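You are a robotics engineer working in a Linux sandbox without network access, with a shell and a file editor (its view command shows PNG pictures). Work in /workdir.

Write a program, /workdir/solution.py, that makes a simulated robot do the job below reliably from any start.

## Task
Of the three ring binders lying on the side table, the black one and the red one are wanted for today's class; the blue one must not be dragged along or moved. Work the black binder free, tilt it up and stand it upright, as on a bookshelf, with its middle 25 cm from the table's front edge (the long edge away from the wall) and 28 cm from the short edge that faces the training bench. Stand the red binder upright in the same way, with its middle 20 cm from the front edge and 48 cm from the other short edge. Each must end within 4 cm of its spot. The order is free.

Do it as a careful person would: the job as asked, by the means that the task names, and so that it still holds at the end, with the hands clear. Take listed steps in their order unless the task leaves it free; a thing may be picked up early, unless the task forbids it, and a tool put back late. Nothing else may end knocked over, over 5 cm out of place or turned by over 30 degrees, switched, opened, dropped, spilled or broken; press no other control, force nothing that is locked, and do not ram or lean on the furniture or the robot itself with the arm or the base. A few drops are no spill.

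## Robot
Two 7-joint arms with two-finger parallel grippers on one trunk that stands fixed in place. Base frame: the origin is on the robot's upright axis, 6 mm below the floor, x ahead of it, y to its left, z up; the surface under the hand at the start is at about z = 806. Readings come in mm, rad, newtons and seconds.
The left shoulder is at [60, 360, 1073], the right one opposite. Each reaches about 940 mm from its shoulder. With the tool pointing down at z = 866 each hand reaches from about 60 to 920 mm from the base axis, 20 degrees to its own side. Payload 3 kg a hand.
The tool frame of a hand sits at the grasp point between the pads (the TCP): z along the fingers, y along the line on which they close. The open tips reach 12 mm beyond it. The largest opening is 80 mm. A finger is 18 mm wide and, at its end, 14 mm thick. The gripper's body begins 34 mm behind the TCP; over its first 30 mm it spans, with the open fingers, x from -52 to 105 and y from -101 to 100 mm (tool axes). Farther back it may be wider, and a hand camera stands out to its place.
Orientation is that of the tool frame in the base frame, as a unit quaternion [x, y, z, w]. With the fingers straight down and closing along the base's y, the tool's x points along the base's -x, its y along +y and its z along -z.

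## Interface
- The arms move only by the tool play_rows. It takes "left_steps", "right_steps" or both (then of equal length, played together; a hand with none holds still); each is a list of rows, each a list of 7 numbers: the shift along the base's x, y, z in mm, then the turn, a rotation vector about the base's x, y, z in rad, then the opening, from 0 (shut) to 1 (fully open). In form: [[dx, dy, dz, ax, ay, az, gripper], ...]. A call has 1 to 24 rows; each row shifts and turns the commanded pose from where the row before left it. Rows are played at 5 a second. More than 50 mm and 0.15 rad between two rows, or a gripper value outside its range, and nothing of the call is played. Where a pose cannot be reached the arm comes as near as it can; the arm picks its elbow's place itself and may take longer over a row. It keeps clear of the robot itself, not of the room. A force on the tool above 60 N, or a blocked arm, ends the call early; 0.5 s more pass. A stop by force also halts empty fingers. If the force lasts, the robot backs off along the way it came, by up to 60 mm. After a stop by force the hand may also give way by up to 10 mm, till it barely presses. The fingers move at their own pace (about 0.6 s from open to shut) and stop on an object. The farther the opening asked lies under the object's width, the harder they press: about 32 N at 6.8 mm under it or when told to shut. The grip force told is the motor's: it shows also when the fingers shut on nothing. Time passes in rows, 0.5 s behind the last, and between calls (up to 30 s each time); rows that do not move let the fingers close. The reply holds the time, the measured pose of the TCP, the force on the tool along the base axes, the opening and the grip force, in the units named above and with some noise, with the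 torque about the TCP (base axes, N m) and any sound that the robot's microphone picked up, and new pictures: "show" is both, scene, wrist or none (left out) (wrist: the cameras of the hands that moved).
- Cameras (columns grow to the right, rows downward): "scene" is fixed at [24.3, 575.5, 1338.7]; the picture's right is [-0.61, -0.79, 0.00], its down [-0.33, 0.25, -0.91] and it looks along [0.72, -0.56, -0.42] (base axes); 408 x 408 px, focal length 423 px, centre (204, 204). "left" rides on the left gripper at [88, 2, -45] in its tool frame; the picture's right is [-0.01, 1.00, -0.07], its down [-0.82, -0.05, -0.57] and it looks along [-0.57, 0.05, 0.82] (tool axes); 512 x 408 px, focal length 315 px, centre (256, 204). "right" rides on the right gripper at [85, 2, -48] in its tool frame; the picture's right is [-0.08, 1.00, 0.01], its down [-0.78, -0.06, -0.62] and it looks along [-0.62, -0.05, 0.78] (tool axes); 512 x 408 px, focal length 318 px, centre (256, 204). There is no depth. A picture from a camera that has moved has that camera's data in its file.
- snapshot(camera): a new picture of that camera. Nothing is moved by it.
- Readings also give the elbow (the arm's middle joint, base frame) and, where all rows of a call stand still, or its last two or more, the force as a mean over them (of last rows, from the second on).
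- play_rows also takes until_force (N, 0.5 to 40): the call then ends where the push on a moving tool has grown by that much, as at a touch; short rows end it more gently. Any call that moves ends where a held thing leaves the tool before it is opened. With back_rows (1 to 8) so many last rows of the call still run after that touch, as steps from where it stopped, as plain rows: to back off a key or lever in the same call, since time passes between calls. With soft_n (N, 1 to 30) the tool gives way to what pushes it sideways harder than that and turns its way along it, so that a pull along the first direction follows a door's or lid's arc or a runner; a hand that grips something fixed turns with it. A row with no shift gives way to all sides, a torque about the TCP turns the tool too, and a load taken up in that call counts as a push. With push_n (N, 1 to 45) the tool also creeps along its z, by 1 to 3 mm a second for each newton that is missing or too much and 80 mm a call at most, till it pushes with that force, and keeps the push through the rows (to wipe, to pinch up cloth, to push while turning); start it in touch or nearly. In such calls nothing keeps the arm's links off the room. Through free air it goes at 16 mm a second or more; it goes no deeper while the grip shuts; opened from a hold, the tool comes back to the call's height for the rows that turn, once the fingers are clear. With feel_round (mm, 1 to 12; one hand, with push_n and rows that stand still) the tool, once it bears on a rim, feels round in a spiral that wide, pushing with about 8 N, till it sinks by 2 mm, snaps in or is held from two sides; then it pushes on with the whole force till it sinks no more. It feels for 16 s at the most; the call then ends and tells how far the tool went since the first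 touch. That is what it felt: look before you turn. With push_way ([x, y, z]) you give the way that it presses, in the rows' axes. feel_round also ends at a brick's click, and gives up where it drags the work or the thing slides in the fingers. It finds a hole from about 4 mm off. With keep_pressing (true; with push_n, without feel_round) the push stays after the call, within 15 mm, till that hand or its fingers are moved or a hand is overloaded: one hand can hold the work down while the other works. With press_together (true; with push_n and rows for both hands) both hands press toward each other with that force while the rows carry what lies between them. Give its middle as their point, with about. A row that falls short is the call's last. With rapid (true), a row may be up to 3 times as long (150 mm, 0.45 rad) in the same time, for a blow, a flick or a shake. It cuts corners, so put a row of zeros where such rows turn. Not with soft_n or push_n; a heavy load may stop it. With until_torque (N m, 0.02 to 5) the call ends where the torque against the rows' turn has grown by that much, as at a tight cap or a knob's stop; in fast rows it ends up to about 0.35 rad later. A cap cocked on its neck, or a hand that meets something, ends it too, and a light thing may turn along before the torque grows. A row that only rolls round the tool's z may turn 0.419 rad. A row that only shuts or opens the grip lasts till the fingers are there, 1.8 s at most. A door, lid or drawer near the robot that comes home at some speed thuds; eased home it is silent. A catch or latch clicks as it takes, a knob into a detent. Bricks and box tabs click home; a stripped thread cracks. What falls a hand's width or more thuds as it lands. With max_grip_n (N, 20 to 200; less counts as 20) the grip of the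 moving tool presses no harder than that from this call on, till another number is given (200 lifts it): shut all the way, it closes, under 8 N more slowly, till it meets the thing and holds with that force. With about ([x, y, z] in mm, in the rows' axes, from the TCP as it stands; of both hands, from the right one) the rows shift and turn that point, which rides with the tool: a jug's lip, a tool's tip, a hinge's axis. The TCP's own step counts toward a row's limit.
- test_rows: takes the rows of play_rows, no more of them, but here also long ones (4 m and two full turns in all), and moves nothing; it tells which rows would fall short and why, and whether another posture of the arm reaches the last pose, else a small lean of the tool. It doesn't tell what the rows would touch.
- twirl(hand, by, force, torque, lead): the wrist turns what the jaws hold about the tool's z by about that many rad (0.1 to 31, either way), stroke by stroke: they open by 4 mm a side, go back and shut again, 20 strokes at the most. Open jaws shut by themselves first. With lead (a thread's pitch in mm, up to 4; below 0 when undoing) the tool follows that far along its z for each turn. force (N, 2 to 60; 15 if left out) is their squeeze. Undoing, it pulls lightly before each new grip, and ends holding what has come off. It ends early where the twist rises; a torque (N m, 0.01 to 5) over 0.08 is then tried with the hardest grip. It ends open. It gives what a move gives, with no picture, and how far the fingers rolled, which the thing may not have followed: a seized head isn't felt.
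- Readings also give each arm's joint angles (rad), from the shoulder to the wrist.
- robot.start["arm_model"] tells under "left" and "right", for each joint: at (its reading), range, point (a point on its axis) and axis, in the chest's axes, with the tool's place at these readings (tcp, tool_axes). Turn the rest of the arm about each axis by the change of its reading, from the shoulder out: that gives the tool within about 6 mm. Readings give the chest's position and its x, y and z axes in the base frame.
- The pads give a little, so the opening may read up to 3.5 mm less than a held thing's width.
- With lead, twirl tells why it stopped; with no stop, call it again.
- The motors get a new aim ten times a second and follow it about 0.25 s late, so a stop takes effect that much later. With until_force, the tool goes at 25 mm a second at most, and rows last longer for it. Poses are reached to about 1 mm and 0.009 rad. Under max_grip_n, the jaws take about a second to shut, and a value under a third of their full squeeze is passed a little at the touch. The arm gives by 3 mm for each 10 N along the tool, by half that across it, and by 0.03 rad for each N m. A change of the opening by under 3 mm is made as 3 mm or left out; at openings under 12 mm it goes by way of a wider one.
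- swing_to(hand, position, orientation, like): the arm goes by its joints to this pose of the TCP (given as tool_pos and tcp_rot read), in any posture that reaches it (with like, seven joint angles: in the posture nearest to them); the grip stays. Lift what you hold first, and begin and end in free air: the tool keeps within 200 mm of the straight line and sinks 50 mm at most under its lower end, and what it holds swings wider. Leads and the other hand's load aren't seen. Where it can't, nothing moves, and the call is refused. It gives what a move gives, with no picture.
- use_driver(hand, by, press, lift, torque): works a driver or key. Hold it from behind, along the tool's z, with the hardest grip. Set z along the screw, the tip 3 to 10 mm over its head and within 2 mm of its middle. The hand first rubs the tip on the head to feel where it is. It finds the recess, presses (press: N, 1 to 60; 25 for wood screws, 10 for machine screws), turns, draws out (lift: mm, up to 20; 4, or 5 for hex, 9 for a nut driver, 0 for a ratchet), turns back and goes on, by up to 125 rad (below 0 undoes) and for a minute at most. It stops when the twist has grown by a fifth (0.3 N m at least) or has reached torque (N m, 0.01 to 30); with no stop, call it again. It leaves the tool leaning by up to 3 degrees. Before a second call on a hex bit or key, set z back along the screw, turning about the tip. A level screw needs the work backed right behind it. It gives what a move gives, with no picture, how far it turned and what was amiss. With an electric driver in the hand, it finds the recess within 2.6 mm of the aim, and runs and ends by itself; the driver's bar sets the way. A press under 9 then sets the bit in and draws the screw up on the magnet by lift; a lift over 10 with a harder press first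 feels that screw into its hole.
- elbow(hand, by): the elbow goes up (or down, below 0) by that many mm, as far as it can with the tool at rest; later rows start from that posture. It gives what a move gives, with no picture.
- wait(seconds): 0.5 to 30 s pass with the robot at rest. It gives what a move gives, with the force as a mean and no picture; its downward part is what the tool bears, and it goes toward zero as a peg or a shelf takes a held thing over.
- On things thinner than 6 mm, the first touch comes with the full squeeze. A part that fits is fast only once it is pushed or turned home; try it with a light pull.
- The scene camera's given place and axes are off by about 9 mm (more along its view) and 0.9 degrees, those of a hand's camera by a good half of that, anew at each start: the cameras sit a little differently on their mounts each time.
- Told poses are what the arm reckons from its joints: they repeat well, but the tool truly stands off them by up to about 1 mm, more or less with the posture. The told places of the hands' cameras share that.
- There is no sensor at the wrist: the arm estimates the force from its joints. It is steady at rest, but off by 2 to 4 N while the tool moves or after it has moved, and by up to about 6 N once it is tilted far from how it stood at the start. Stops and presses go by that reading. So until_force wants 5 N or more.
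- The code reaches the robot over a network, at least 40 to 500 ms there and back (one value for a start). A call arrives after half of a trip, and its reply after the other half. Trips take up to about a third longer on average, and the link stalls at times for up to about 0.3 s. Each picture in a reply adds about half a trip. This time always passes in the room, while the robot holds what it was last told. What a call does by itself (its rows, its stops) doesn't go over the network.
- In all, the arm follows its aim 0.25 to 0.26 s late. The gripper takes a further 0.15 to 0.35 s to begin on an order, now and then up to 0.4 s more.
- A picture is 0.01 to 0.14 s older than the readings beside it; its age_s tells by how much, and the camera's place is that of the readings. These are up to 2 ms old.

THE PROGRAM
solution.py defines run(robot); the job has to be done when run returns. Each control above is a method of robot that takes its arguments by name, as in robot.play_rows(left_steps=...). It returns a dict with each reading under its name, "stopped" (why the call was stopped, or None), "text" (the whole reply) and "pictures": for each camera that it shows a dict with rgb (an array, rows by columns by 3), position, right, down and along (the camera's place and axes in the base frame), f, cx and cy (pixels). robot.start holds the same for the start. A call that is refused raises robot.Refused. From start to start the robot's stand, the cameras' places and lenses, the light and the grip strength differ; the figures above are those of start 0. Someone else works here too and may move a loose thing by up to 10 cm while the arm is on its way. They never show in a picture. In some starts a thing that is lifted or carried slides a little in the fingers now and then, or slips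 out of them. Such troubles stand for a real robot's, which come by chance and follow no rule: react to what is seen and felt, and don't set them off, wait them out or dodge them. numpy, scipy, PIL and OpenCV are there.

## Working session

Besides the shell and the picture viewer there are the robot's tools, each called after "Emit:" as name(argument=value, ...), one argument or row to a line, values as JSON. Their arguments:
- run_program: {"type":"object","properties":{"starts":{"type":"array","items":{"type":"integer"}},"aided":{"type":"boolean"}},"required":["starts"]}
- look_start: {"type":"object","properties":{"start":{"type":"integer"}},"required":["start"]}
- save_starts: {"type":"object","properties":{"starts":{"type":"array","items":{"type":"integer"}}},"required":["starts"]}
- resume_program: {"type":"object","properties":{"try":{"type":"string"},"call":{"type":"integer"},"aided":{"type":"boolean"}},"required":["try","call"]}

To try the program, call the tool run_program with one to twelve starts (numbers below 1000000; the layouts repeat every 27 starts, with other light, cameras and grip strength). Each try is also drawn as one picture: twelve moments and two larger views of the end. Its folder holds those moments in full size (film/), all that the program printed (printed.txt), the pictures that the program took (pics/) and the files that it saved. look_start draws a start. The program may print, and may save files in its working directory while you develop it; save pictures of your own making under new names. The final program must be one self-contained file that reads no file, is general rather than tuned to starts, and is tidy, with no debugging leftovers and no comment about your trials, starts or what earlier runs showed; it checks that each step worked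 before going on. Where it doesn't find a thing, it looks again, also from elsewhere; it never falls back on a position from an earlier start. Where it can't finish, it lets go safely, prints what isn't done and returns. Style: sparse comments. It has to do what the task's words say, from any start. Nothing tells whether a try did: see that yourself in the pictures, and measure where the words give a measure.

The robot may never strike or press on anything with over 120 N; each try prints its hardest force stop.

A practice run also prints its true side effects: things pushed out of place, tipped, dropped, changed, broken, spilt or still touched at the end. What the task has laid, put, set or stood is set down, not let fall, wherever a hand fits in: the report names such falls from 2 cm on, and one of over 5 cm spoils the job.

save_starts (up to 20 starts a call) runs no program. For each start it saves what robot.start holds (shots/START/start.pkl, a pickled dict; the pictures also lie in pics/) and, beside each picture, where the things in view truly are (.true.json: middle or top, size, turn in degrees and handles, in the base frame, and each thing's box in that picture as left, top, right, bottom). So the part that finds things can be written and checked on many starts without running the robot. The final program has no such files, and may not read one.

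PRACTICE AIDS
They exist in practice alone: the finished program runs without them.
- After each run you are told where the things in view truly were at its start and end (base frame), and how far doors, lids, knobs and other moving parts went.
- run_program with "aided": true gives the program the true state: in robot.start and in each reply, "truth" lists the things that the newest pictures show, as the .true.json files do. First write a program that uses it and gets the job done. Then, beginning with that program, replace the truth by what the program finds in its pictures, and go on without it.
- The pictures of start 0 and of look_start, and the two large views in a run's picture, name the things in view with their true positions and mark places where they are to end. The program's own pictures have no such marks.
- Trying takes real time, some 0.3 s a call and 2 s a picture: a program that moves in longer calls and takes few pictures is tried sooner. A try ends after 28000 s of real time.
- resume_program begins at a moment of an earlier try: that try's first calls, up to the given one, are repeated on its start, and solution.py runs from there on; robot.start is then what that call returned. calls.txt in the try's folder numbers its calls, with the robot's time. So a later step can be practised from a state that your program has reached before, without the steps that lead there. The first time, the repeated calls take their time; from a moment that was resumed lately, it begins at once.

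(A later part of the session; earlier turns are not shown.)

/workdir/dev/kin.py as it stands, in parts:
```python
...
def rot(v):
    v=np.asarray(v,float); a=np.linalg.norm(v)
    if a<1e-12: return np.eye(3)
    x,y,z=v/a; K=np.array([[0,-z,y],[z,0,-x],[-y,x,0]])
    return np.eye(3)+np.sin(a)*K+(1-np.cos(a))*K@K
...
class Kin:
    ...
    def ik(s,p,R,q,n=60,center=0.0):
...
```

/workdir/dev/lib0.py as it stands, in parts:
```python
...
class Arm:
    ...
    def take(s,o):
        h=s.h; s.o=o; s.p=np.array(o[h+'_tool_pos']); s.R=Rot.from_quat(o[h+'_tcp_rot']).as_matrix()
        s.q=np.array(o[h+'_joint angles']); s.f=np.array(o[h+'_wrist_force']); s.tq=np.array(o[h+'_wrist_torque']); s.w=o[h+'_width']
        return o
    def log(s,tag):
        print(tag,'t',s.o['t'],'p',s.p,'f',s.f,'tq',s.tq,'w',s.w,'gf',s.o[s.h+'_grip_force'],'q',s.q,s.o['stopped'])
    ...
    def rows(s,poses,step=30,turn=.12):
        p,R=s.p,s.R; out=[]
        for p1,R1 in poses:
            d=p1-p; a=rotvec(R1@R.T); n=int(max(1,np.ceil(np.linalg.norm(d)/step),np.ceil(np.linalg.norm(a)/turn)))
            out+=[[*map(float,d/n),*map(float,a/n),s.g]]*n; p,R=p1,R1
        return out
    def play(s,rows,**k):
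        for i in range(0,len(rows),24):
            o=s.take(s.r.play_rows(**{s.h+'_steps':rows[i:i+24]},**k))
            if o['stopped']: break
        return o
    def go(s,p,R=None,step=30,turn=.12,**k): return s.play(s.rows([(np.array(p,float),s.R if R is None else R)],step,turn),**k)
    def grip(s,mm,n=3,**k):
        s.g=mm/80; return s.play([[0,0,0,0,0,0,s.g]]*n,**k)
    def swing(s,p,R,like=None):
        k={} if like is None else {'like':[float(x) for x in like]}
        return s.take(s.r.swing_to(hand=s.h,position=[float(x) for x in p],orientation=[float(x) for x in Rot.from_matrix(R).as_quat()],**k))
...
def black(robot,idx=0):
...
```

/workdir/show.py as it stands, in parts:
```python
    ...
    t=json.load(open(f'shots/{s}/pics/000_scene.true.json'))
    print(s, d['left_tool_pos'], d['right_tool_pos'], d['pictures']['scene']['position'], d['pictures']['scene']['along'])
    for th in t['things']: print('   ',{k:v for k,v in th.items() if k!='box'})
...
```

Emit:
run_program(
  starts=[26],
  aided=true,
)

```text
start 26: the program ran to its end; ended at 39 s after 22 calls; force stops 0; side effects: none; picture: runs/005_start26/film.png
truly, at the start (base frame, mm): ring binder middle [659.0, -65.0, 902.0], turned 85.0 degrees; side table top top [951.0, 87.0, 793.0], turned 175.0 degrees; ring binder middle [674.0, 121.0, 825.0], turned 85.0 degrees; ring binder middle [650.0, -169.0, 825.0], turned 85.0 degrees
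truly, at the end (base frame, mm): ring binder middle [612.0, -63.0, 902.0], turned 86.0 degrees; side table top top [951.0, 87.0, 793.0], turned 175.0 degrees; ring binder middle [674.0, 121.0, 825.0], turned 85.0 degrees; ring binder middle [650.0, -169.0, 825.0], turned 85.0 degrees
   T [([659.0, -65.0, 902.0], 85.0, 90, [851.0, 953.0]), ([674.0, 121.0, 825.0], 85.0, 90, [781.0, 870.0]), ([650.0, -169.0, 825.0], 85.0, 90, [781.0, 870.0])]
above t 9.9 p [688.7 -71.1 964.7] f [0.3 1.5 0.1] tq [-0.07  0.01  0.01] w 0.0 gf 40.9 q [ 0.29  0.55  0.17  1.58 -0.1   1.03  0.58] None
[688.64 -70.4  935.03]
touch t 12.6 p [688.6 -71.4 954.4] f [ 0.5  0.9 -0.3] tq [0.01 0.04 0.17] w 0.0 gf 39.8 q [ 0.29  0.56  0.17  1.59 -0.1   1.01  0.58] stopped in row 9 (right hand): the force on the tool changed by as much as was asked; the commanded pose now lies on the row's line, as far along as the tool got
push t 14.3 p [688.4 -71.3 954.2] f [-3.1 -1.2  9.7] tq [0.09 0.1  0.16] w 0.0 gf 40.8 q [ 0.29  0.56  0.17  1.59 -0.1   1.    0.58] None
drag t 16.2 p [672.1 -69.9 954.2] f [ 5.9 -1.3 10. ] tq [0.36 0.06 0.05] w 0.0 gf 40.2 q [ 0.29  0.51  0.17  1.67 -0.1   0.96  0.59] None
   T [([643.0, -64.0, 902.0], 86.0, 90, [851.0, 953.0]), ([674.0, 121.0, 825.0], 85.0, 90, [781.0, 870.0]), ([650.0, -169.0, 825.0], 85.0, 90, [781.0, 870.0])]
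drag t 18.7 p [651.5 -68.5 954.1] f [ 5.9 -1.3  9.1] tq [ 0.39  0.07 -0.07] w 0.0 gf 40.1 q [ 0.3   0.46  0.18  1.75 -0.09  0.93  0.61] None
   T [([622.0, -62.0, 902.0], 86.0, 90, [851.0, 953.0]), ([674.0, 121.0, 825.0], 85.0, 90, [781.0, 870.0]), ([650.0, -169.0, 825.0], 85.0, 90, [781.0, 870.0])]
drag t 21.2 p [631.6 -66.9 954.2] f [ 4.8 -1.5 10.3] tq [ 0.36 -0.07 -0.04] w 0.0 gf 40.1 q [ 0.3   0.41  0.19  1.83 -0.09  0.9   0.62] None
   T [([602.0, -61.0, 902.0], 86.0, 90, [851.0, 953.0]), ([674.0, 121.0, 825.0], 85.0, 90, [781.0, 870.0]), ([650.0, -169.0, 825.0], 85.0, 90, [781.0, 870.0])]
   T [([602.0, -61.0, 902.0], 86.0, 90, [851.0, 953.0]), ([674.0, 121.0, 825.0], 85.0, 90, [781.0, 870.0]), ([650.0, -169.0, 825.0], 85.0, 90, [781.0, 870.0])]
swing t 30.4 p [ 383.4  -46.  1031.2] f [0.2 2.9 0.5] tq [-0.13 -0.04 -0.49] w 79.9 gf 0.0 q [ 0.58 -0.15  0.6   2.73 -1.81  1.34  1.16] None
near t 33.8 p [423.9 -51.  929.1] f [-0.3  2.3  1.1] tq [-0.33  0.01 -0.64] w 79.9 gf 0.0 q [ 0.55  0.27  0.53  2.64 -2.03  1.58  1.36] None
probe gap t 36.6 p [441.8 -52.4 928.9] f [-2.2  3.   0.8] tq [-0.4   0.11 -0.56] w 79.9 gf 0.0 q [ 0.53  0.28  0.51  2.62 -2.07  1.55  1.35] None
   T [([612.0, -63.0, 902.0], 86.0, 90, [851.0, 953.0]), ([674.0, 121.0, 825.0], 85.0, 90, [781.0, 870.0]), ([650.0, -169.0, 825.0], 85.0, 90, [781.0, 870.0])]
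```

```bash
cd /workdir; d=$(ls -d runs/* | tail -1); cat $d/printed.txt; cat $d/calls.txt | tr '\n' ';'
```

```text
   T [([659.0, -65.0, 902.0], 85.0, 90, [851.0, 953.0]), ([674.0, 121.0, 825.0], 85.0, 90, [781.0, 870.0]), ([650.0, -169.0, 825.0], 85.0, 90, [781.0, 870.0])]
above t 9.9 p [688.7 -71.1 964.7] f [0.3 1.5 0.1] tq [-0.07  0.01  0.01] w 0.0 gf 40.9 q [ 0.29  0.55  0.17  1.58 -0.1   1.03  0.58] None
[688.64 -70.4  935.03]
touch t 12.6 p [688.6 -71.4 954.4] f [ 0.5  0.9 -0.3] tq [0.01 0.04 0.17] w 0.0 gf 39.8 q [ 0.29  0.56  0.17  1.59 -0.1   1.01  0.58] stopped in row 9 (right hand): the force on the tool changed by as much as was asked; the commanded pose now lies on the row's line, as far along as the tool got
push t 14.3 p [688.4 -71.3 954.2] f [-3.1 -1.2  9.7] tq [0.09 0.1  0.16] w 0.0 gf 40.8 q [ 0.29  0.56  0.17  1.59 -0.1   1.    0.58] None
drag t 16.2 p [672.1 -69.9 954.2] f [ 5.9 -1.3 10. ] tq [0.36 0.06 0.05] w 0.0 gf 40.2 q [ 0.29  0.51  0.17  1.67 -0.1   0.96  0.59] None
   T [([643.0, -64.0, 902.0], 86.0, 90, [851.0, 953.0]), ([674.0, 121.0, 825.0], 85.0, 90, [781.0, 870.0]), ([650.0, -169.0, 825.0], 85.0, 90, [781.0, 870.0])]
drag t 18.7 p [651.5 -68.5 954.1] f [ 5.9 -1.3  9.1] tq [ 0.39  0.07 -0.07] w 0.0 gf 40.1 q [ 0.3   0.46  0.18  1.75 -0.09  0.93  0.61] None
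   T [([622.0, -62.0, 902.0], 86.0, 90, [851.0, 953.0]), ([674.0, 121.0, 825.0], 85.0, 90, [781.0, 870.0]), ([650.0, -169.0, 825.0], 85.0, 90, [781.0, 870.0])]
drag t 21.2 p [631.6 -66.9 954.2] f [ 4.8 -1.5 10.3] tq [ 0.36 -0.07 -0.04] w 0.0 gf 40.1 q [ 0.3   0.41  0.19  1.83 -0.09  0.9   0.62] None
   T [([602.0, -61.0, 902.0], 86.0, 90, [851.0, 953.0]), ([674.0, 121.0, 825.0], 85.0, 90, [781.0, 870.0]), ([650.0, -169.0, 825.0], 85.0, 90, [781.0, 870.0])]
   T [([602.0, -61.0, 902.0], 86.0, 90, [851.0, 953.0]), ([674.0, 121.0, 825.0], 85.0, 90, [781.0, 870.0]), ([650.0, -169.0, 825.0], 85.0, 90, [781.0, 870.0])]
swing t 30.4 p [ 383.4  -46.  1031.2] f [0.2 2.9 0.5] tq [-0.13 -0.04 -0.49] w 79.9 gf 0.0 q [ 0.58 -0.15  0.6   2.73 -1.81  1.34  1.16] None
near t 33.8 p [423.9 -51.  929.1] f [-0.3  2.3  1.1] tq [-0.33  0.01 -0.64] w 79.9 gf 0.0 q [ 0.55  0.27  0.53  2.64 -2.03  1.58  1.36] None
probe gap t 36.6 p [441.8 -52.4 928.9] f [-2.2  3.   0.8] tq [-0.4   0.11 -0.56] w 79.9 gf 0.0 q [ 0.53  0.28  0.51  2.62 -2.07  1.55  1.35] None
   T [([612.0, -63.0, 902.0], 86.0, 90, [851.0, 953.0]), ([674.0, 121.0, 825.0], 85.0, 90, [781.0, 870.0]), ([650.0, -169.0, 825.0], 85.0, 90, [781.0, 870.0])]
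1 0.2 s snapshot;2 2.5 s play_rows;3 4.8 s play_rows;4 8.4 s play_rows;5 9.9 s wait;6 12.6 s play_rows;7 14.3 s play_rows;8 16.2 s play_rows;9 16.6 s snapshot;10 18.7 s play_rows;11 19.1 s snapshot;12 21.2 s play_rows;13 21.7 s snapshot;14 24.1 s play_rows;15 26.3 s play_rows;16 26.8 s snapshot;17 30.4 s swing_to;18 32.5 s play_rows;19 33.8 s play_rows;20 36.6 s play_rows;21 37.3 s snapshot;22 39.0 s play_rows;
```

```bash
cd /workdir/dev; cat > e1.py <<'E'
def run(robot):
    c,B,T,W,H=black(robot); u,v,w=B.T
    A=Arm(robot,'right'); L=Arm(robot,'left')
    L.go([450,420,1150],step=45)
    A.grip(0)
    Z=np.array([0,0,1.]); u0=np.r_[u[:2],0]
    R=np.c_[-u0,np.cross(Z,u0),-Z]
    top=c+w*T*.5+u*30
    A.go(top+Z*30,R)
    A.go(top-Z*5,step=2,until_force=6); A.log('touch')
    A.play([[0,0,0,0,0,0,0]]*3+[[*(-u0*5),0,0,0,0]]*13,push_n=10); A.log('push')
    A.go(A.p+Z*80); A.grip(80)
    c,B,T,W,H=black(robot); B=B@rot([-.02,0,0]); u,v,w=B.T
    R=np.c_[np.cross(-w,u),-w,u]; end=c-u*H/2+w*3
    p=end-u*50
    q,e=A.K.ik(p+[0,0,100],R,[0.5,0.33,0.44,2.5,-1.83,1.62,1.22],center=1)
    o=A.swing(p+[-50,0,130],R,q); A.log('swing')
    A.go(p); A.go(end-u*18); A.log('near'); print(end-u*18)
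    A.go(end+u*26,step=5,until_force=6,show='wrist'); A.log('in'); black(robot)
    A.grip(0); A.log('grip'); black(robot)
    piv=c+u*H/2-w*33; p0,R0=A.p,A.R; ax=B@rot([-.02,0,0])[:,1]
    for a0 in range(0,90,15):
        P=[(piv+rot(ax*a)@(p0-piv),rot(ax*a)@R0) for a in np.radians(np.linspace(a0,a0+15,5)[1:])]
        A.play(A.rows(P)); A.log('tilt'); print(P[-1][0]); black(robot)
    A.go(A.p+Z*25-u0*40); A.log('lift'); black(robot)
    A.take(robot.wait(seconds=1)); A.log('hang'); black(robot)
    robot.snapshot(camera='right')
    A.go(A.p-u0*80,np.c_[-np.cross(Z,u0),-u0,-Z]); A.take(robot.wait(seconds=1)); A.log('hang');black(robot)
    R1=A.R
    A.go(A.p+Z*50)
    for a in (5,10,15,20,30,0,-10,-20,0):
        A.go(A.p,rot(u0*np.radians(a))@R1);A.take(robot.wait(seconds=1)); A.log('lean %d'%a);black(robot)
    for a in (-10,-20,-30,-45,-60,0):
        A.go(A.p,rot(np.cross(Z,u0)*np.radians(a))@R1);A.take(robot.wait(seconds=1)); A.log('pitch %d'%a);black(robot)
E
cat kin.py lib0.py e1.py > ../solution.py
```

```text
(no output)
```

Emit:
run_program(
  starts=[26],
  aided=true,
)

```text
start 26: the program ran to its end; ended at 119 s after 82 calls; force stops 0; side effects: binder is still touched; picture: runs/006_start26/film.png
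truly, at the start (base frame, mm): ring binder middle [659.0, -65.0, 902.0], turned 85.0 degrees; side table top top [951.0, 87.0, 793.0], turned 175.0 degrees; ring binder middle [674.0, 121.0, 825.0], turned 85.0 degrees; ring binder middle [650.0, -169.0, 825.0], turned 85.0 degrees
truly, at the end (base frame, mm): ring binder middle [652.0, -27.0, 1107.0], turned 174.0 degrees; side table top top [951.0, 87.0, 793.0], turned 175.0 degrees; ring binder middle [674.0, 121.0, 825.0], turned 85.0 degrees; ring binder middle [650.0, -168.0, 825.0], turned 85.0 degrees
an -20 t 88.1 p [ 651.   -74.7 1236.6] f [-0.2  1.7 -8.3] tq [-0.11  0.03  0.05] w 72.1 gf 53.2 q [ 0.47  0.64  0.17  0.69 -0.41  2.02 -1.  ] None
   T [([649.0, -66.0, 1099.0], 174.0, 3, [932.0, 1265.0]), ([674.0, 121.0, 825.0], 85.0, 90, [781.0, 870.0]), ([650.0, -168.0, 825.0], 85.0, 90, [781.0, 870.0])]
lean 0 t 92.2 p [ 649.9  -75.3 1237. ] f [ 0.3  0.2 -6.9] tq [-0.49  0.01 -0.02] w 72.1 gf 52.6 q [ 0.26  0.36  0.26  1.16 -0.09  1.62 -0.99] None
   T [([651.0, -22.0, 1109.0], 174.0, 22, [908.0, 1311.0]), ([674.0, 121.0, 825.0], 85.0, 90, [781.0, 870.0]), ([650.0, -168.0, 825.0], 85.0, 90, [781.0, 870.0])]
pitch -10 t 96.0 p [ 649.5  -75.3 1236.4] f [-0.4 -0.8 -8.6] tq [-0.42  0.17 -0.08] w 72.1 gf 53.4 q [ 0.26  0.22  0.26  1.41 -0.15  1.37 -0.97] None
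   T [([673.0, -25.0, 1110.0], 174.0, 24, [905.0, 1315.0]), ([674.0, 121.0, 825.0], 85.0, 90, [781.0, 870.0]), ([650.0, -168.0, 825.0], 85.0, 90, [781.0, 870.0])]
pitch -20 t 99.9 p [ 649.7  -74.7 1236.2] f [-0.6  1.4 -8.4] tq [-0.53  0.35 -0.1 ] w 72.1 gf 52.9 q [ 0.26  0.12  0.25  1.58 -0.24  1.16 -0.92] None
   T [([693.0, -28.0, 1114.0], 174.0, 28, [912.0, 1315.0]), ([674.0, 121.0, 825.0], 85.0, 90, [781.0, 870.0]), ([650.0, -168.0, 825.0], 85.0, 90, [781.0, 870.0])]
pitch -30 t 103.9 p [ 649.4  -74.6 1236.7] f [ 0.8  0.2 -8.8] tq [-0.59  0.62 -0.11] w 72.1 gf 53.0 q [ 0.27  0.04  0.25  1.75 -0.37  0.93 -0.82] None
   T [([715.0, -29.0, 1124.0], 174.0, 36, [930.0, 1317.0]), ([674.0, 121.0, 825.0], 85.0, 90, [781.0, 870.0]), ([650.0, -168.0, 825.0], 85.0, 90, [781.0, 870.0])]
pitch -45 t 107.9 p [ 649.5  -74.8 1235.7] f [-0.6  0.3 -7. ] tq [-0.52  0.85 -0.24] w 72.1 gf 52.8 q [ 0.26 -0.03  0.25  1.92 -0.67  0.68 -0.57] None
   T [([741.0, -33.0, 1142.0], 174.0, 48, [971.0, 1313.0]), ([674.0, 121.0, 825.0], 85.0, 90, [781.0, 870.0]), ([650.0, -168.0, 825.0], 85.0, 90, [781.0, 870.0])]
pitch -60 t 112.2 p [ 649.5  -74.4 1235.2] f [-0.8  1.6 -8.3] tq [-0.62  0.87 -0.27] w 72.1 gf 53.0 q [ 0.23 -0.06  0.26  2.01 -1.16  0.52 -0.15] None
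   T [([762.0, -33.0, 1167.0], 174.0, 62, [1032.0, 1303.0]), ([674.0, 121.0, 825.0], 85.0, 90, [781.0, 870.0]), ([650.0, -168.0, 825.0], 85.0, 90, [781.0, 870.0])]
pitch 0 t 117.8 p [ 649.9  -75.2 1236.8] f [-0.2  0.  -8.4] tq [-0.41 -0.09  0.03] w 72.1 gf 52.9 q [ 0.26  0.36  0.26  1.17 -0.09  1.62 -0.99] None
   T [([652.0, -27.0, 1108.0], 174.0, 20, [909.0, 1306.0]), ([674.0, 121.0, 825.0], 85.0, 90, [781.0, 870.0]), ([650.0, -168.0, 825.0], 85.0, 90, [781.0, 870.0])]
```

```bash
cd /workdir; d=$(ls -d runs/* | tail -1); head -48 $d/printed.txt | sed 's/, (\[674.*//' | cut -c1-150
```

```text
   T [([659.0, -65.0, 902.0], 85.0, 90, [851.0, 953.0])
touch t 11.2 p [688.3 -71.1 954.5] f [ 0.9  0.7 -0.3] tq [-0.03  0.05  0.09] w 0.0 gf 40.6 q [ 0.29  0.56  0.17  1.58 -0.11  1.01  0.58] stopped in ro
push t 15.2 p [624.7 -66.5 954.3] f [ 0.4 -2.3  8.6] tq [0.4  0.06 0.07] w 0.0 gf 40.2 q [ 0.31  0.39  0.19  1.85 -0.09  0.9   0.63] None
   T [([595.0, -60.0, 902.0], 86.0, 90, [851.0, 953.0])
swing t 22.8 p [ 336.8  -46.  1035. ] f [0.2 2.3 2.5] tq [-0.14  0.11 -0.39] w 79.9 gf 0.0 q [ 0.66 -0.23  0.68  2.78 -1.66  1.36  1.12] None
near t 26.0 p [418.5 -48.1 906.1] f [-1.1  3.4  1. ] tq [-0.27  0.01 -0.76] w 79.9 gf 0.1 q [ 0.56  0.36  0.53  2.62 -2.04  1.65  1.37] None
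[418.42 -47.85 904.99]
in t 28.7 p [463.  -51.3 904.9] f [0.  2.8 1.5] tq [-0.34  0.04 -0.55] w 79.9 gf 0.0 q [ 0.52  0.39  0.47  2.56 -2.15  1.59  1.34] None
   T [([595.0, -60.0, 902.0], 86.0, 90, [851.0, 953.0])
grip t 31.5 p [462.8 -51.5 905.3] f [-1.2  0.3  9.2] tq [ 0.29  0.13 -0.48] w 72.1 gf 52.7 q [ 0.52  0.39  0.47  2.56 -2.15  1.59  1.35] None
   T [([595.0, -61.0, 902.0], 86.0, 90, [851.0, 953.0])
tilt t 33.8 p [481.6 -55.6 978.6] f [-0.8  1.8 -3. ] tq [-0.13 -0.55 -0.57] w 72.1 gf 52.7 q [ 0.38  0.02  0.47  2.57 -2.02  1.02  1.12] None
[481.86 -56.13 979.43]
   T [([609.0, -63.0, 941.0], 158.0, 75, [851.0, 1031.0])
tilt t 36.1 p [ 519.6  -61.5 1045.7] f [-0.4  0.8 -3.9] tq [-0.38  0.05 -0.71] w 72.1 gf 52.4 q [ 0.29 -0.12  0.35  2.44 -1.72  0.56  0.67] None
[ 519.44  -61.72 1046.03]
   T [([633.0, -66.0, 976.0], 167.0, 60, [853.0, 1100.0])
tilt t 38.5 p [ 572.4  -67.1 1099.4] f [ 0.8  0.2 -4.3] tq [-0.33  0.37 -0.26] w 72.4 gf 53.0 q [ 0.29 -0.1   0.24  2.3  -1.01  0.43 -0.1 ] None
[ 572.98  -67.88 1100.57]
   T [([665.0, -69.0, 1004.0], 170.0, 45, [855.0, 1153.0])
tilt t 41.0 p [ 639.1  -75.5 1140.9] f [ 0.8  1.9 -8.4] tq [-0.28  0.68 -0.2 ] w 72.4 gf 52.3 q [ 0.3   0.04  0.18  2.   -0.4   0.65 -0.71] None
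[ 638.84  -74.21 1139.33]
   T [([707.0, -74.0, 1026.0], 171.0, 32, [860.0, 1191.0])
tilt t 43.3 p [ 712.8  -79.9 1159.4] f [-1.4 -1.6 -7.9] tq [-0.09  0.19 -0.02] w 72.4 gf 53.0 q [ 0.27  0.32  0.19  1.5  -0.18  1.06 -0.97] None
[ 712.52  -80.27 1159.67]
   T [([749.0, -78.0, 1031.0], 173.0, 17, [861.0, 1201.0])
tilt t 45.8 p [ 769.2  -85.9 1163.2] f [ 1.   0.7 -5. ] tq [-0.27  0.26 -0.04] w 72.4 gf 53.5 q [ 0.28  0.78  0.19  0.69 -0.12  1.58 -1.08] None
[ 789.01  -85.64 1160.2 ]
   T [([778.0, -81.0, 1030.0], 174.0, 5, [863.0, 1198.0])
lift t 48.2 p [ 729.7  -81.9 1186.5] f [ 0.5  0.2 -8.8] tq [-0.05  0.2  -0.01] w 72.4 gf 53.0 q [ 0.27  0.58  0.21  0.97 -0.1   1.53 -1.05] None
   T [([737.0, -78.0, 1053.0], 174.0, 5, [887.0, 1219.0])
hang t 50.8 p [ 729.8  -81.6 1186.2] f [ 0.1 -1.  -9.1] tq [ 0.07  0.07 -0.01] w 72.4 gf 53.1 q [ 0.27  0.58  0.21  0.97 -0.11  1.53 -1.04] None
   T [([737.0, -78.0, 1053.0], 174.0, 4, [887.0, 1218.0])
hang t 55.7 p [ 650.3  -74.9 1186.5] f [ 1.1  1.1 -9.1] tq [-0.06  0.18 -0.06] w 72.4 gf 53.6 q [ 0.26  0.33  0.23  1.35 -0.07  1.48 -1.  ] None
   T [([649.0, -76.0, 1053.0], 174.0, 1, [892.0, 1214.0])
lean 5 t 60.8 p [ 649.8  -75.6 1236.6] f [-0.3 -0.1 -8.8] tq [-0.09  0.11 -0.04] w 72.4 gf 52.7 q [ 0.24  0.32  0.24  1.24 -0.    1.55 -1.02] None
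   T [([649.0, -65.0, 1104.0], 174.0, 4, [934.0, 1273.0])
lean 10 t 64.4 p [ 650.   -75.5 1236.8] f [ 1.5 -0.2 -7.8] tq [-0.25  0.23  0.01] w 72.4 gf 53.2 q [ 0.2   0.28  0.25  1.31  0.08  1.48 -1.06] None
   T [([650.0, -54.0, 1105.0], 174.0, 9, [926.0, 1285.0])
lean 15 t 68.0 p [ 650.2  -75.6 1236.8] f [ 0.3  0.  -8.6] tq [-0.32  0.22  0.01] w 72.4 gf 53.1 q [ 0.16  0.24  0.26  1.39  0.18  1.4  -1.1 ] None
   T [([652.0, -42.0, 1108.0], 174.0, 14, [918.0, 1297.0])
lean 20 t 71.5 p [ 650.   -75.5 1236.3] f [ 0.5  1.4 -8.6] tq [-0.57  0.15  0.01] w 72.1 gf 53.3 q [ 0.14  0.21  0.26  1.44  0.26  1.34 -1.14] None
   T [([652.0, -34.0, 1110.0], 174.0, 18, [914.0, 1305.0])
lean 30 t 75.5 p [ 650.   -75.6 1236.5] f [ 0.7  1.1 -8.4] tq [-0.7   0.1   0.05] w 72.1 gf 52.9 q [ 0.08  0.16  0.27  1.55  0.47  1.24 -1.26] None
   T [([651.0, -34.0, 1112.0], 175.0, 18, [916.0, 1307.0])
lean 0 t 80.1 p [ 650.3  -74.8 1237.1] f [-0.8  0.1 -8.5] tq [ 0.26 -0.09  0.02] w 72.1 gf 53.0 q [ 0.27  0.37  0.25  1.15 -0.09  1.63 -0.99] None
   T [([646.0, -100.0, 1108.0], 175.0, 12, [923.0, 1293.0])
lean -10 t 84.0 p [ 650.2  -74.4 1237. ] f [ 0.1  0.5 -8.4] tq [ 0.42 -0.05  0.11] w 72.1 gf 52.8 q [ 0.36  0.48  0.23  0.96 -0.24  1.81 -0.98] None
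```

View /workdir/runs/006_start26/film.png

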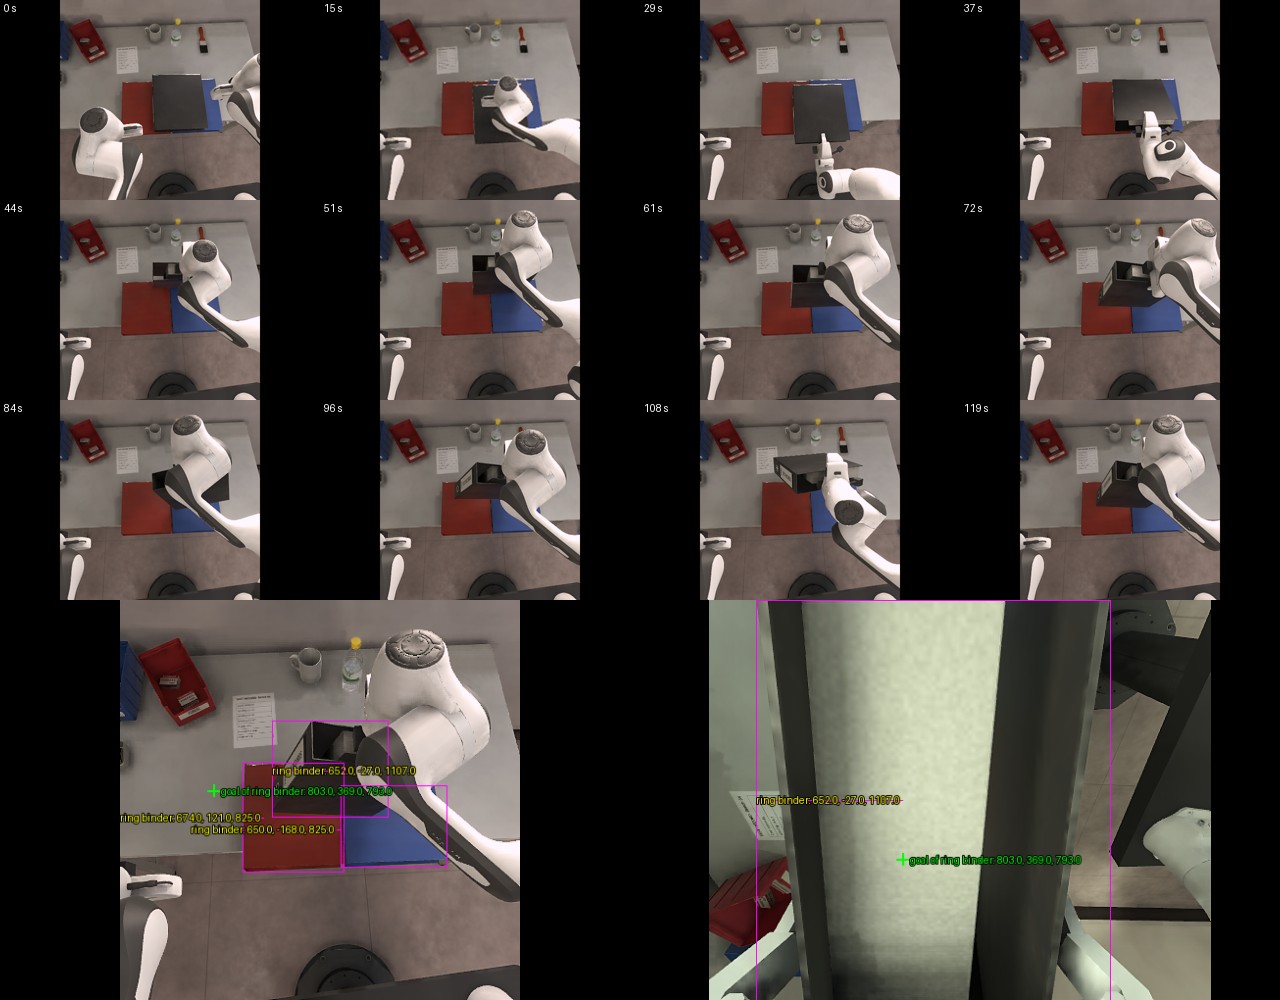

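```bash
cd /workdir/dev; cat > p0_head.py <<'E'
"""Stands the black and the red ring binder upright on their spots of the side table."""
from dataclasses import dataclass, replace

import cv2
import numpy as np
from scipy import ndimage
from scipy.optimize import least_squares
from scipy.spatial.transform import Rotation

X, Y, Z = np.eye(3)
DOWN = np.diag([-1.0, 1.0, -1.0])
SIDE = {"left": 1, "right": -1}

# Per binder: the table's end that it is measured from, mm from the front edge, mm from that end.
# The training bench stands beyond the table's right end.
SPOTS = {"black": ("right", 250.0, 280.0), "red": ("left", 200.0, 480.0)}

OPENING = 80.0
TIP = 12.0
TAPER = 0.15
REACH = 706.0


class Setback(Exception):
    """A step did not turn out as planned."""


def rot(vector):
    angle = np.linalg.norm(vector)
    if angle < 1e-12:
        return np.eye(3)
    x, y, z = np.asarray(vector) / angle
    k = np.array([[0, -z, y], [z, 0, -x], [-y, x, 0]])
    return np.eye(3) + np.sin(angle) * k + (1 - np.cos(angle)) * k @ k


def rotvec(matrix):
    return Rotation.from_matrix(matrix).as_rotvec()


def unit(vector):
    return vector / np.linalg.norm(vector)


def level(vector):
    return vector * [1, 1, 0]


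def heading(vector):
    return np.arctan2(vector[1], vector[0])


def wrap(angle):
    return (angle + np.pi) % (2 * np.pi) - np.pi


def turn_onto(a, b):
    axis = np.cross(a, b)
    size = np.linalg.norm(axis)
    return rot(axis / max(size, 1e-12) * np.arctan2(size, a @ b))


def blend(a, b, part):
    return rot(rotvec(b @ a.T) * part) @ a


def upright(spine):
    return np.column_stack([-Z, spine, np.cross(-Z, spine)])


CORNERS = np.array([[i, j, k] for i in (-0.5, 0.5) for j in (-0.5, 0.5) for k in (-0.5, 0.5)])
CORNERS[[0, 4], 2] += TAPER


@dataclass
class Binder:
    """A wedge. Its axes point to its foot, to its spine and out of its front cover."""
    centre: np.ndarray
    axes: np.ndarray
    size: np.ndarray

    def at(self, parts):
        return self.centre + (np.asarray(parts) * self.size) @ self.axes.T

    @property
    def corners(self):
        return self.at(CORNERS)

    @property
    def top(self):
        return self.corners[:, 2].max()

    @property
    def bottom(self):
        return self.corners[:, 2].min()

    @property
    def standing(self):
        return self.axes[2, 0] < -0.98

    @property
    def lying(self):
        return abs(self.axes[2, 2]) > 0.9

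    def moved(self, shift):
        return replace(self, centre=self.centre + shift)

    def turned(self, turn, about):
        return replace(self, centre=about + turn @ (self.centre - about), axes=turn @ self.axes)

    def distance(self, points):
        outside = np.abs((points - self.centre) @ self.axes) - self.size / 2
        return np.linalg.norm(np.maximum(outside, 0), axis=-1)


@dataclass
class Table:
    height: float
    yaw: float
    front: float
    right: float
    left: float

    @property
    def inward(self):
        return rot(Z * self.yaw)[:, 0]

    @property
    def along(self):
        return rot(Z * self.yaw)[:, 1]

    def point(self, depth, along):
        return self.inward * (self.front + depth) + self.along * along + Z * self.height

    def depth(self, points):
        return points @ self.inward - self.front

    def spot(self, name):
        end, depth, offset = SPOTS[name]
        return self.point(depth, getattr(self, end) - SIDE[end] * offset)

E
cat > p1_arm.py <<'E'

class Chain:
    """Kinematics of one arm."""

    def __init__(self, start, hand):
        model = start["arm_model"][hand]
        chest, origin = np.array(start["chest axes"]).T, np.array(start["chest position"])
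        self.rest = np.array(model["at"])
        self.low, self.high = np.array(model["range"]).T
        self.points = np.array(model["point"]) @ chest.T + origin
        self.axes = np.array([unit(chest @ axis) for axis in model["axis"]])
        self.tcp = chest @ model["tcp"] + origin
        self.tool = chest @ np.array(model["tool_axes"]).T
        self.shoulder = self.points[0]
        wrist = (self.points[5] - self.tcp) @ self.tool
        self.wrist_back, self.wrist_aside = -wrist[2], np.hypot(*wrist[:2])

    def forward(self, joints):
        turn, shift, points, axes = np.eye(3), np.zeros(3), [], []
        for point, axis, angle in zip(self.points, self.axes, joints - self.rest):
            points.append(turn @ point + shift)
            axes.append(turn @ axis)
            step = rot(axis * angle)
            shift = shift + turn @ (point - step @ point)
            turn = turn @ step
        return turn @ self.tcp + shift, turn @ self.tool, np.array(points), np.array(axes)

    def solve(self, position, tool, joints, rounds=50):
        """Joint angles for a pose, kept away from their limits; None if none are found."""
        joints = np.array(joints, float)
        for left in range(rounds, -1, -1):
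            tcp, now, points, axes = self.forward(joints)
            error = np.r_[(position - tcp) / 300, rotvec(tool @ now.T)]
            if left < 10 and np.abs(error).max() < 0.004:
                return joints
            jacobian = np.vstack([np.cross(axes, tcp - points).T / 300, axes.T])
            inverse = jacobian.T @ np.linalg.inv(jacobian @ jacobian.T + 1e-3 * np.eye(6))
            step = inverse @ error
            if left >= 10:
                push = 0.02 / (joints - self.low + 0.05) ** 2 - 0.02 / (self.high - joints + 0.05) ** 2
                step += (np.eye(7) - inverse @ jacobian) @ np.clip(push, -0.2, 0.2)
            joints = np.clip(joints + step * min(1, 0.4 / (np.abs(step).max() + 1e-9)), self.low, self.high)
        return None

    def reaches(self, position, tool):
        offset = (self.shoulder - position) @ tool
        return np.hypot(np.hypot(*offset[:2]) - self.wrist_aside, offset[2] + self.wrist_back) < REACH


class Link:
    """Keeps the robot's newest readings."""

    def __init__(self, robot):
        self.robot = robot
        self.readings = dict(robot.start)

    def call(self, control, **arguments):
        try:
            reply = getattr(self.robot, control)(**arguments)
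        except self.robot.Refused as refusal:
            raise Setback(f"{control} was refused: {refusal}") from refusal
        self.readings.update(reply)
        return reply


class Arm:
    def __init__(self, link, hand):
        self.link, self.hand, self.side = link, hand, SIDE[hand]
        self.chain = Chain(link.readings, hand)
        self.opening = 1.0

    def reading(self, name):
        return np.array(self.link.readings[f"{self.hand}_{name}"], float)

    @property
    def position(self):
        return self.reading("tool_pos")

    @property
    def tool(self):
        return Rotation.from_quat(self.reading("tcp_rot")).as_matrix()

    @property
    def joints(self):
        return self.reading("joint angles")

    @property
    def holding(self):
        return self.opening == 0 and self.reading("width") > 50

    def play(self, rows, **options):
        return self.link.call("play_rows", **{f"{self.hand}_steps": rows}, **options)["stopped"]

    def rows(self, poses):
        before = [(self.position, self.tool)] + poses[:-1]
        return [[*map(float, p1 - p0), *map(float, rotvec(r1 @ r0.T)), self.opening]
                for (p0, r0), (p1, r1) in zip(before, poses)]

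    def follow(self, poses, step=35.0, turn=0.12, **options):
        """Goes through the poses; returns why it was stopped, or None."""
        fine = []
        for (p0, r0), (p1, r1) in zip([(self.position, self.tool)] + poses[:-1], poses):
            count = int(max(np.linalg.norm(p1 - p0) / step, np.linalg.norm(rotvec(r1 @ r0.T)) / turn)) + 1
            fine += [(p0 + (p1 - p0) * k / count, blend(r0, r1, k / count)) for k in range(1, count + 1)]
        rows = self.rows(fine)
        for first in range(0, len(rows), 24):
            stopped = self.play(rows[first:first + 24], **options)
            if stopped:
                return stopped
        return None

    def travel(self, poses, **options):
        stopped = self.follow(poses, **options)
        position, tool = poses[-1]
        if np.linalg.norm(self.position - position) > 15 or np.linalg.norm(rotvec(tool @ self.tool.T)) > 0.1:
            raise Setback(f"the {self.hand} hand fell short ({stopped or 'out of reach'})")

    def go(self, position, tool=None, **options):
        self.travel([(position, self.tool if tool is None else tool)], **options)

    def feel(self, shift, force=6.0, step=3.0):
        """Moves till something is touched; tells whether something was."""
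        return bool(self.follow([(self.position + shift, self.tool)], step=step, until_force=force))

    def grip(self, opening):
        self.opening = opening
        self.play([[0, 0, 0, 0, 0, 0, opening]] * 2)

    def swing(self, position, tool, like):
        self.link.call("swing_to", hand=self.hand, position=position.tolist(), like=like.tolist(),
                       orientation=Rotation.from_matrix(tool).as_quat().tolist())

    def rest(self):
        self.link.call("wait", seconds=0.5)

E
cat > truthworld.py <<'E'

import pickle
np.set_printoptions(precision=2,suppress=True,linewidth=200)
class World:
    def __init__(s,link,arms):
        s.link,s.arms=link,arms; s.binders={}; s.table=None; s.log=[]; s.take(link.readings['truth'])
    def take(s,t):
        b=[x for x in t if 'binder' in x['name']]
        for x in t:
            if 'table top' in x['name']:
                yaw=wrap(np.radians(x['yaw']-180)); R=rot(Z*yaw); c=np.array(x['top'])
                s.table=Table(c[2],yaw,c@R[:,0]-370,c@R[:,1]-750,c@R[:,1]+750)
        if len(b)<3: return
        for n,k in zip(('black','red','blue'),b):
            T,W,H=k['size']
            if k.get('tilt',0)>60:
                a=np.arcsin(min(1,(k['foot_top_z'][1]-k['foot_top_z'][0]-T)/W))
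                B=rot(Z*np.radians(k['yaw']-90))@rot(X*a)
            else: B=upright(rot(Z*np.radians(k['yaw']-90))[:,0])
            s.binders[n]=Binder(np.array(k['centre']),B,np.array([H,W,T]))
    def look(s,tag,cams=('left','right','scene')):
        rec={'tag':tag,'pics':{},'truth':[]}
        for c in cams:
            o=s.link.call('snapshot',camera=c); rec['pics'][c]=o['pictures'][c]; s.take(o['truth'])
            if len(o['truth'])>=len(rec['truth']): rec['truth']=o['truth']
        rec['readings']={k:v for k,v in s.link.readings.items() if k!='pictures'}
        s.log.append(rec); pickle.dump(s.log,open('looks.pkl','wb'))
        print('LOOK',tag,s.link.readings['t'],[(x['centre'],x['yaw'],x.get('tilt')) for x in rec['truth'] if 'centre' in x])
_call=Link.call
def call(s,control,**a):
    r=_call(s,control,**a)
    h=a.get('hand') or ('left' if 'left_steps' in a else 'right' if 'right_steps' in a else None)
    if h and control!='test_rows':
        import sys
        f=sys._getframe(1); names=[]
        while f and f.f_code.co_name!='run': names.append(f.f_code.co_name); f=f.f_back
        print('  ',r['t'],h[0],'/'.join([n for n in names[::-1] if n not in('play','follow','travel','work','attempt')][-2:]),r[h+'_tool_pos'],'f',r[h+'_wrist_force'],'w',r[h+'_width'],r[h+'_grip_force'],'q',np.array(r[h+'_joint angles']),(r['stopped'] or '')[:110])
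        for l in r['text'].split('\n'):
            if any(w in l for w in('sound','short','thud','heard','reach')): print('      !',l[:200])
    return r
Link.call=call

E
cat > p3_job.py <<'E'

# Per hand: the side of the binder that its camera is on (1: the spine's), its lean toward the
# binder's open edge, which adds reach once the spine faces the robot, and how deep it grips.
GRIPS = {"right": (-1, np.radians(15), 21.0), "left": (1, np.radians(5), 21.0)}
LEVEL_POSTURE = {"right": [0.5, 0.3, 0.45, 2.4, -1.8, 1.5, 1.2], "left": [0.6, 0.3, 0.3, 2.6, -2.3, 1.4, 1.6]}
TILT_FREE = np.radians(40)
CLEARANCE = 22.0


class Hold:
    """Where the tool sits on a binder's top end."""

    def __init__(self, binder, hand):
        camera_side, lean, self.depth = GRIPS[hand]
        fingers = np.array([np.cos(lean), -np.sin(lean), 0])
        self.tool = np.column_stack([np.cross(Z * camera_side, fingers), Z * camera_side, fingers])
        self.point = binder.size * [-0.5, 0, TAPER / 4] + X * self.depth

    def pose(self, binder, back=0.0):
        return binder.centre + binder.axes @ (self.point - X * back), binder.axes @ self.tool


def tilted(binder, angle):
    return binder.turned(rot(binder.axes[:, 1] * angle), binder.at([0.5, 0, TAPER / 2 - 0.5]))


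def at_height(binder, bottom):
    return binder.moved(Z * (bottom - binder.bottom))


class Job:
    def __init__(self, robot):
        self.link = Link(robot)
        self.arms = {hand: Arm(self.link, hand) for hand in SIDE}
        self.world = World(self.link, self.arms)
        self.gaze = {hand: arm.tool.T @ robot.start["pictures"][hand]["along"] for hand, arm in self.arms.items()}

    def view_pose(self, arm, position, target):
        position = np.array(position, float)
        ray = unit(np.array(target, float) - position - [-70, 0, 70])
        return position, turn_onto(rot(Y * 0.1) @ DOWN @ self.gaze[arm.hand], ray) @ DOWN

    def park(self, arm):
        if arm.opening < 1:
            arm.grip(1.0)
        position, tool = self.view_pose(arm, [470, 60 + 450 * arm.side, 1280], [690, 40 + 180 * arm.side, 850])
        if np.linalg.norm(arm.position - position) < 10:
            return
        if arm.position[2] < 1180:
            arm.follow([(level(arm.position) + Z * 1190 - X * max(0, arm.position[0] - 600), arm.tool)])
        arm.swing(position, tool, arm.chain.solve(position, tool, arm.chain.rest))

    def survey(self):
        left, right = self.arms["left"], self.arms["right"]
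        left.go(*self.view_pose(left, [590, 640, 1230], [700, 720, 800]), step=45)
        right.go(*self.view_pose(right, [590, -420, 1250], [700, -440, 800]), step=45)
        self.world.look("ends")
        left.go(*self.view_pose(left, [560, 300, 1260], [650, 180, 850]), step=45)
        right.go(*self.view_pose(right, [560, -170, 1260], [650, -90, 850]), step=45)
        self.world.look("middle")

    def others(self, name):
        return [binder for other, binder in self.world.binders.items() if other != name]

    def pull_needed(self, name):
        """How far the binder has to come forward for a finger to fit under its end."""
        table = self.world.table
        for pull in np.arange(0, 400, 4.0):
            binder = self.world.binders[name].moved(-table.inward * pull)
            finger = np.array([binder.at([-0.5, 0, -0.5]) + binder.axes @ [depth, aside, -15]
                               for depth in (0, 34) for aside in (-30, 0, 30)])
            if table.depth(finger).max() < -12 and all(o.distance(finger).min() > 12 for o in self.others(name)):
                return pull
        raise Setback("no room for a finger")

    def work_free(self, name):
        world = self.world
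        binder = world.binders[name]
        arm = min(self.arms.values(), key=lambda a: np.linalg.norm(binder.centre - a.chain.shoulder))
        for other in self.arms.values():
            if other is not arm:
                self.park(other)
        arm.go(binder.at([-0.2, 0, 0.5]) + Z * 150, DOWN)
        arm.opening = 0.0
        for _ in range(3):
            point = binder.at([0.03, 0, 0.5])
            arm.go(point + Z * 40, turn_onto(Z, binder.axes[:, 2]) @ DOWN)
            world.look("above")
            binder = world.binders[name]
            if np.linalg.norm(binder.at([0.03, 0, 0.5]) - point) < 15:
                break
        if not arm.feel(-Z * 55):
            raise Setback("no binder felt")
        print('touch err', (arm.position + arm.tool[:, 2] * TIP - binder.at([0, 0, .5])) @ binder.axes[:, 2])
        pull = self.pull_needed(name)
        if pull:
            pull += 6
            count = min(21, int(pull / 5) + 1)
            arm.play([[0] * 7] * 3 + [[*map(float, -world.table.inward * pull / count), 0, 0, 0, 0]] * count, push_n=10)
        arm.go(arm.position + Z * 30)
        arm.opening = 1.0
        arm.go(level(binder.at([-0.3, 0, 0])) + Z * 1190 - X * pull, DOWN)
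        world.look("freed")

    def goal(self, name):
        table = self.world.table
        binder = replace(self.world.binders[name], centre=table.spot(name), axes=upright(-table.inward))
        binder = at_height(binder, table.height)
        outline = np.array([[0.4, s, n] for s in np.linspace(-0.5, 0.5, 30) for n in (-0.5, 0.5)])
        options = []
        for shift in np.arange(-26, 27, 2.0):
            moved = binder.moved(table.along * shift)
            room = min(other.distance(moved.at(outline)).min() for other in self.others(name))
            options.append((max(0, 30 - room) ** 2 + 0.4 * shift ** 2, shift, moved))
        return min(options, key=lambda option: option[0])[2]

    def within_reach(self, arm, hold, binder, toward):
        for part in np.linspace(0, 1, 41):
            moved = binder.moved(level(toward - binder.centre) * part)
            if arm.chain.reaches(*hold.pose(moved)):
                break
        return moved

    def routes(self, name, arm, hold):
        table, binder, goal = self.world.table, self.world.binders[name], self.goal(name)
        under = [o.top for o in self.others(name) if o.lying and binder.centre[2] > o.top]
        height = max(under + [table.height]) + CLEARANCE
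        hover = self.within_reach(arm, hold, at_height(goal, table.height + CLEARANCE), goal.centre - table.inward * 25)
        gate = self.within_reach(arm, hold, at_height(hover, height), goal.centre - table.inward * 150)
        away = table.along * arm.side * 15
        raised = tilted(binder, TILT_FREE)
        lift = Z * max(height - raised.bottom - 8, 0)
        tilt = [tilted(binder, TILT_FREE * k).moved(lift * k ** 2 + away * k) for k in np.linspace(0, 1, 8)[1:]]
        raised = tilt[-1]
        stood = at_height(replace(tilted(binder, np.pi / 2), axes=upright(unit(level(binder.axes[:, 1])))), height)
        stood = stood.moved(away * 2 - table.inward * max(0, table.depth(stood.centre) - 170))
        stood = self.within_reach(arm, hold, stood, table.point(110, gate.centre @ table.along))
        for k in np.linspace(0, 1, 9)[1:]:
            between = replace(binder, centre=raised.centre + (stood.centre - raised.centre) * k, axes=blend(raised.axes, stood.axes, k))
            tilt.append(self.within_reach(arm, hold, at_height(between, height), stood.centre))
        carry = []
        for k in np.linspace(0, 1, 9)[1:]:
            between = replace(binder, centre=stood.centre + (gate.centre - stood.centre) * k, axes=blend(stood.axes, gate.axes, k))
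            carry.append(self.within_reach(arm, hold, between, between.centre - table.inward * 80))
        return tilt, carry, [at_height(gate, hover.bottom), hover]

    def attempt(self, name):
        world = self.world
        arm = self.arms[SPOTS[name][0]]
        self.work_free(name)
        for other in self.arms.values():
            if other is not arm:
                self.park(other)
        binder = world.binders[name]
        hold = Hold(binder, arm.hand)
        back = hold.depth + TIP + 22
        joints = LEVEL_POSTURE[arm.hand]
        arc = [hold.pose(tilted(binder, a), back) for a in np.linspace(0, TILT_FREE * 0.8, 5)]
        for pose in arc:
            joints = arm.chain.solve(*pose, joints, 25)
            print(joints)
        arm.swing(*arc[-1], joints)
        world.look("arc")
        arm.travel(arc[-2::-1])
        world.look("pregrasp")
        arm.go(*hold.pose(binder, back - 10))
        arm.follow([hold.pose(binder)], step=5, until_force=8)
        arm.grip(0.0)
        if not arm.holding:
            raise Setback("nothing gripped")
        world.look("gripped", (arm.hand,))
        tilt, carry, lower = self.routes(name, arm, hold)
        for tag, route in (("tilted", tilt), ("carried", carry), ("lowered", lower)):
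            arm.travel([hold.pose(b) for b in route], step=32)
            world.look(tag, (arm.hand,))
            if not arm.holding:
                raise Setback("slipped")
        arm.feel(-Z * 50, force=9, step=2.5)
        arm.rest()
        arm.grip(1.0)
        arm.go(arm.position + Z * 50 - world.table.inward * 40, step=15)
        self.park(arm)
        world.look("placed")

    def work(self):
        self.survey()
        for name in SPOTS:
            try:
                self.attempt(name)
            except Setback as setback:
                print("SETBACK", setback)
                self.world.look("setback")
                for arm in self.arms.values():
                    self.park(arm)
                self.world.look("setback")
                return


def run(robot):
    Job(robot).work()
E
cat p0_head.py p1_arm.py truthworld.py p3_job.py > ../solution.py
cat >> ../solution.py <<'E'
    print('\n'*1500)
E
```

```text
(no output)
```

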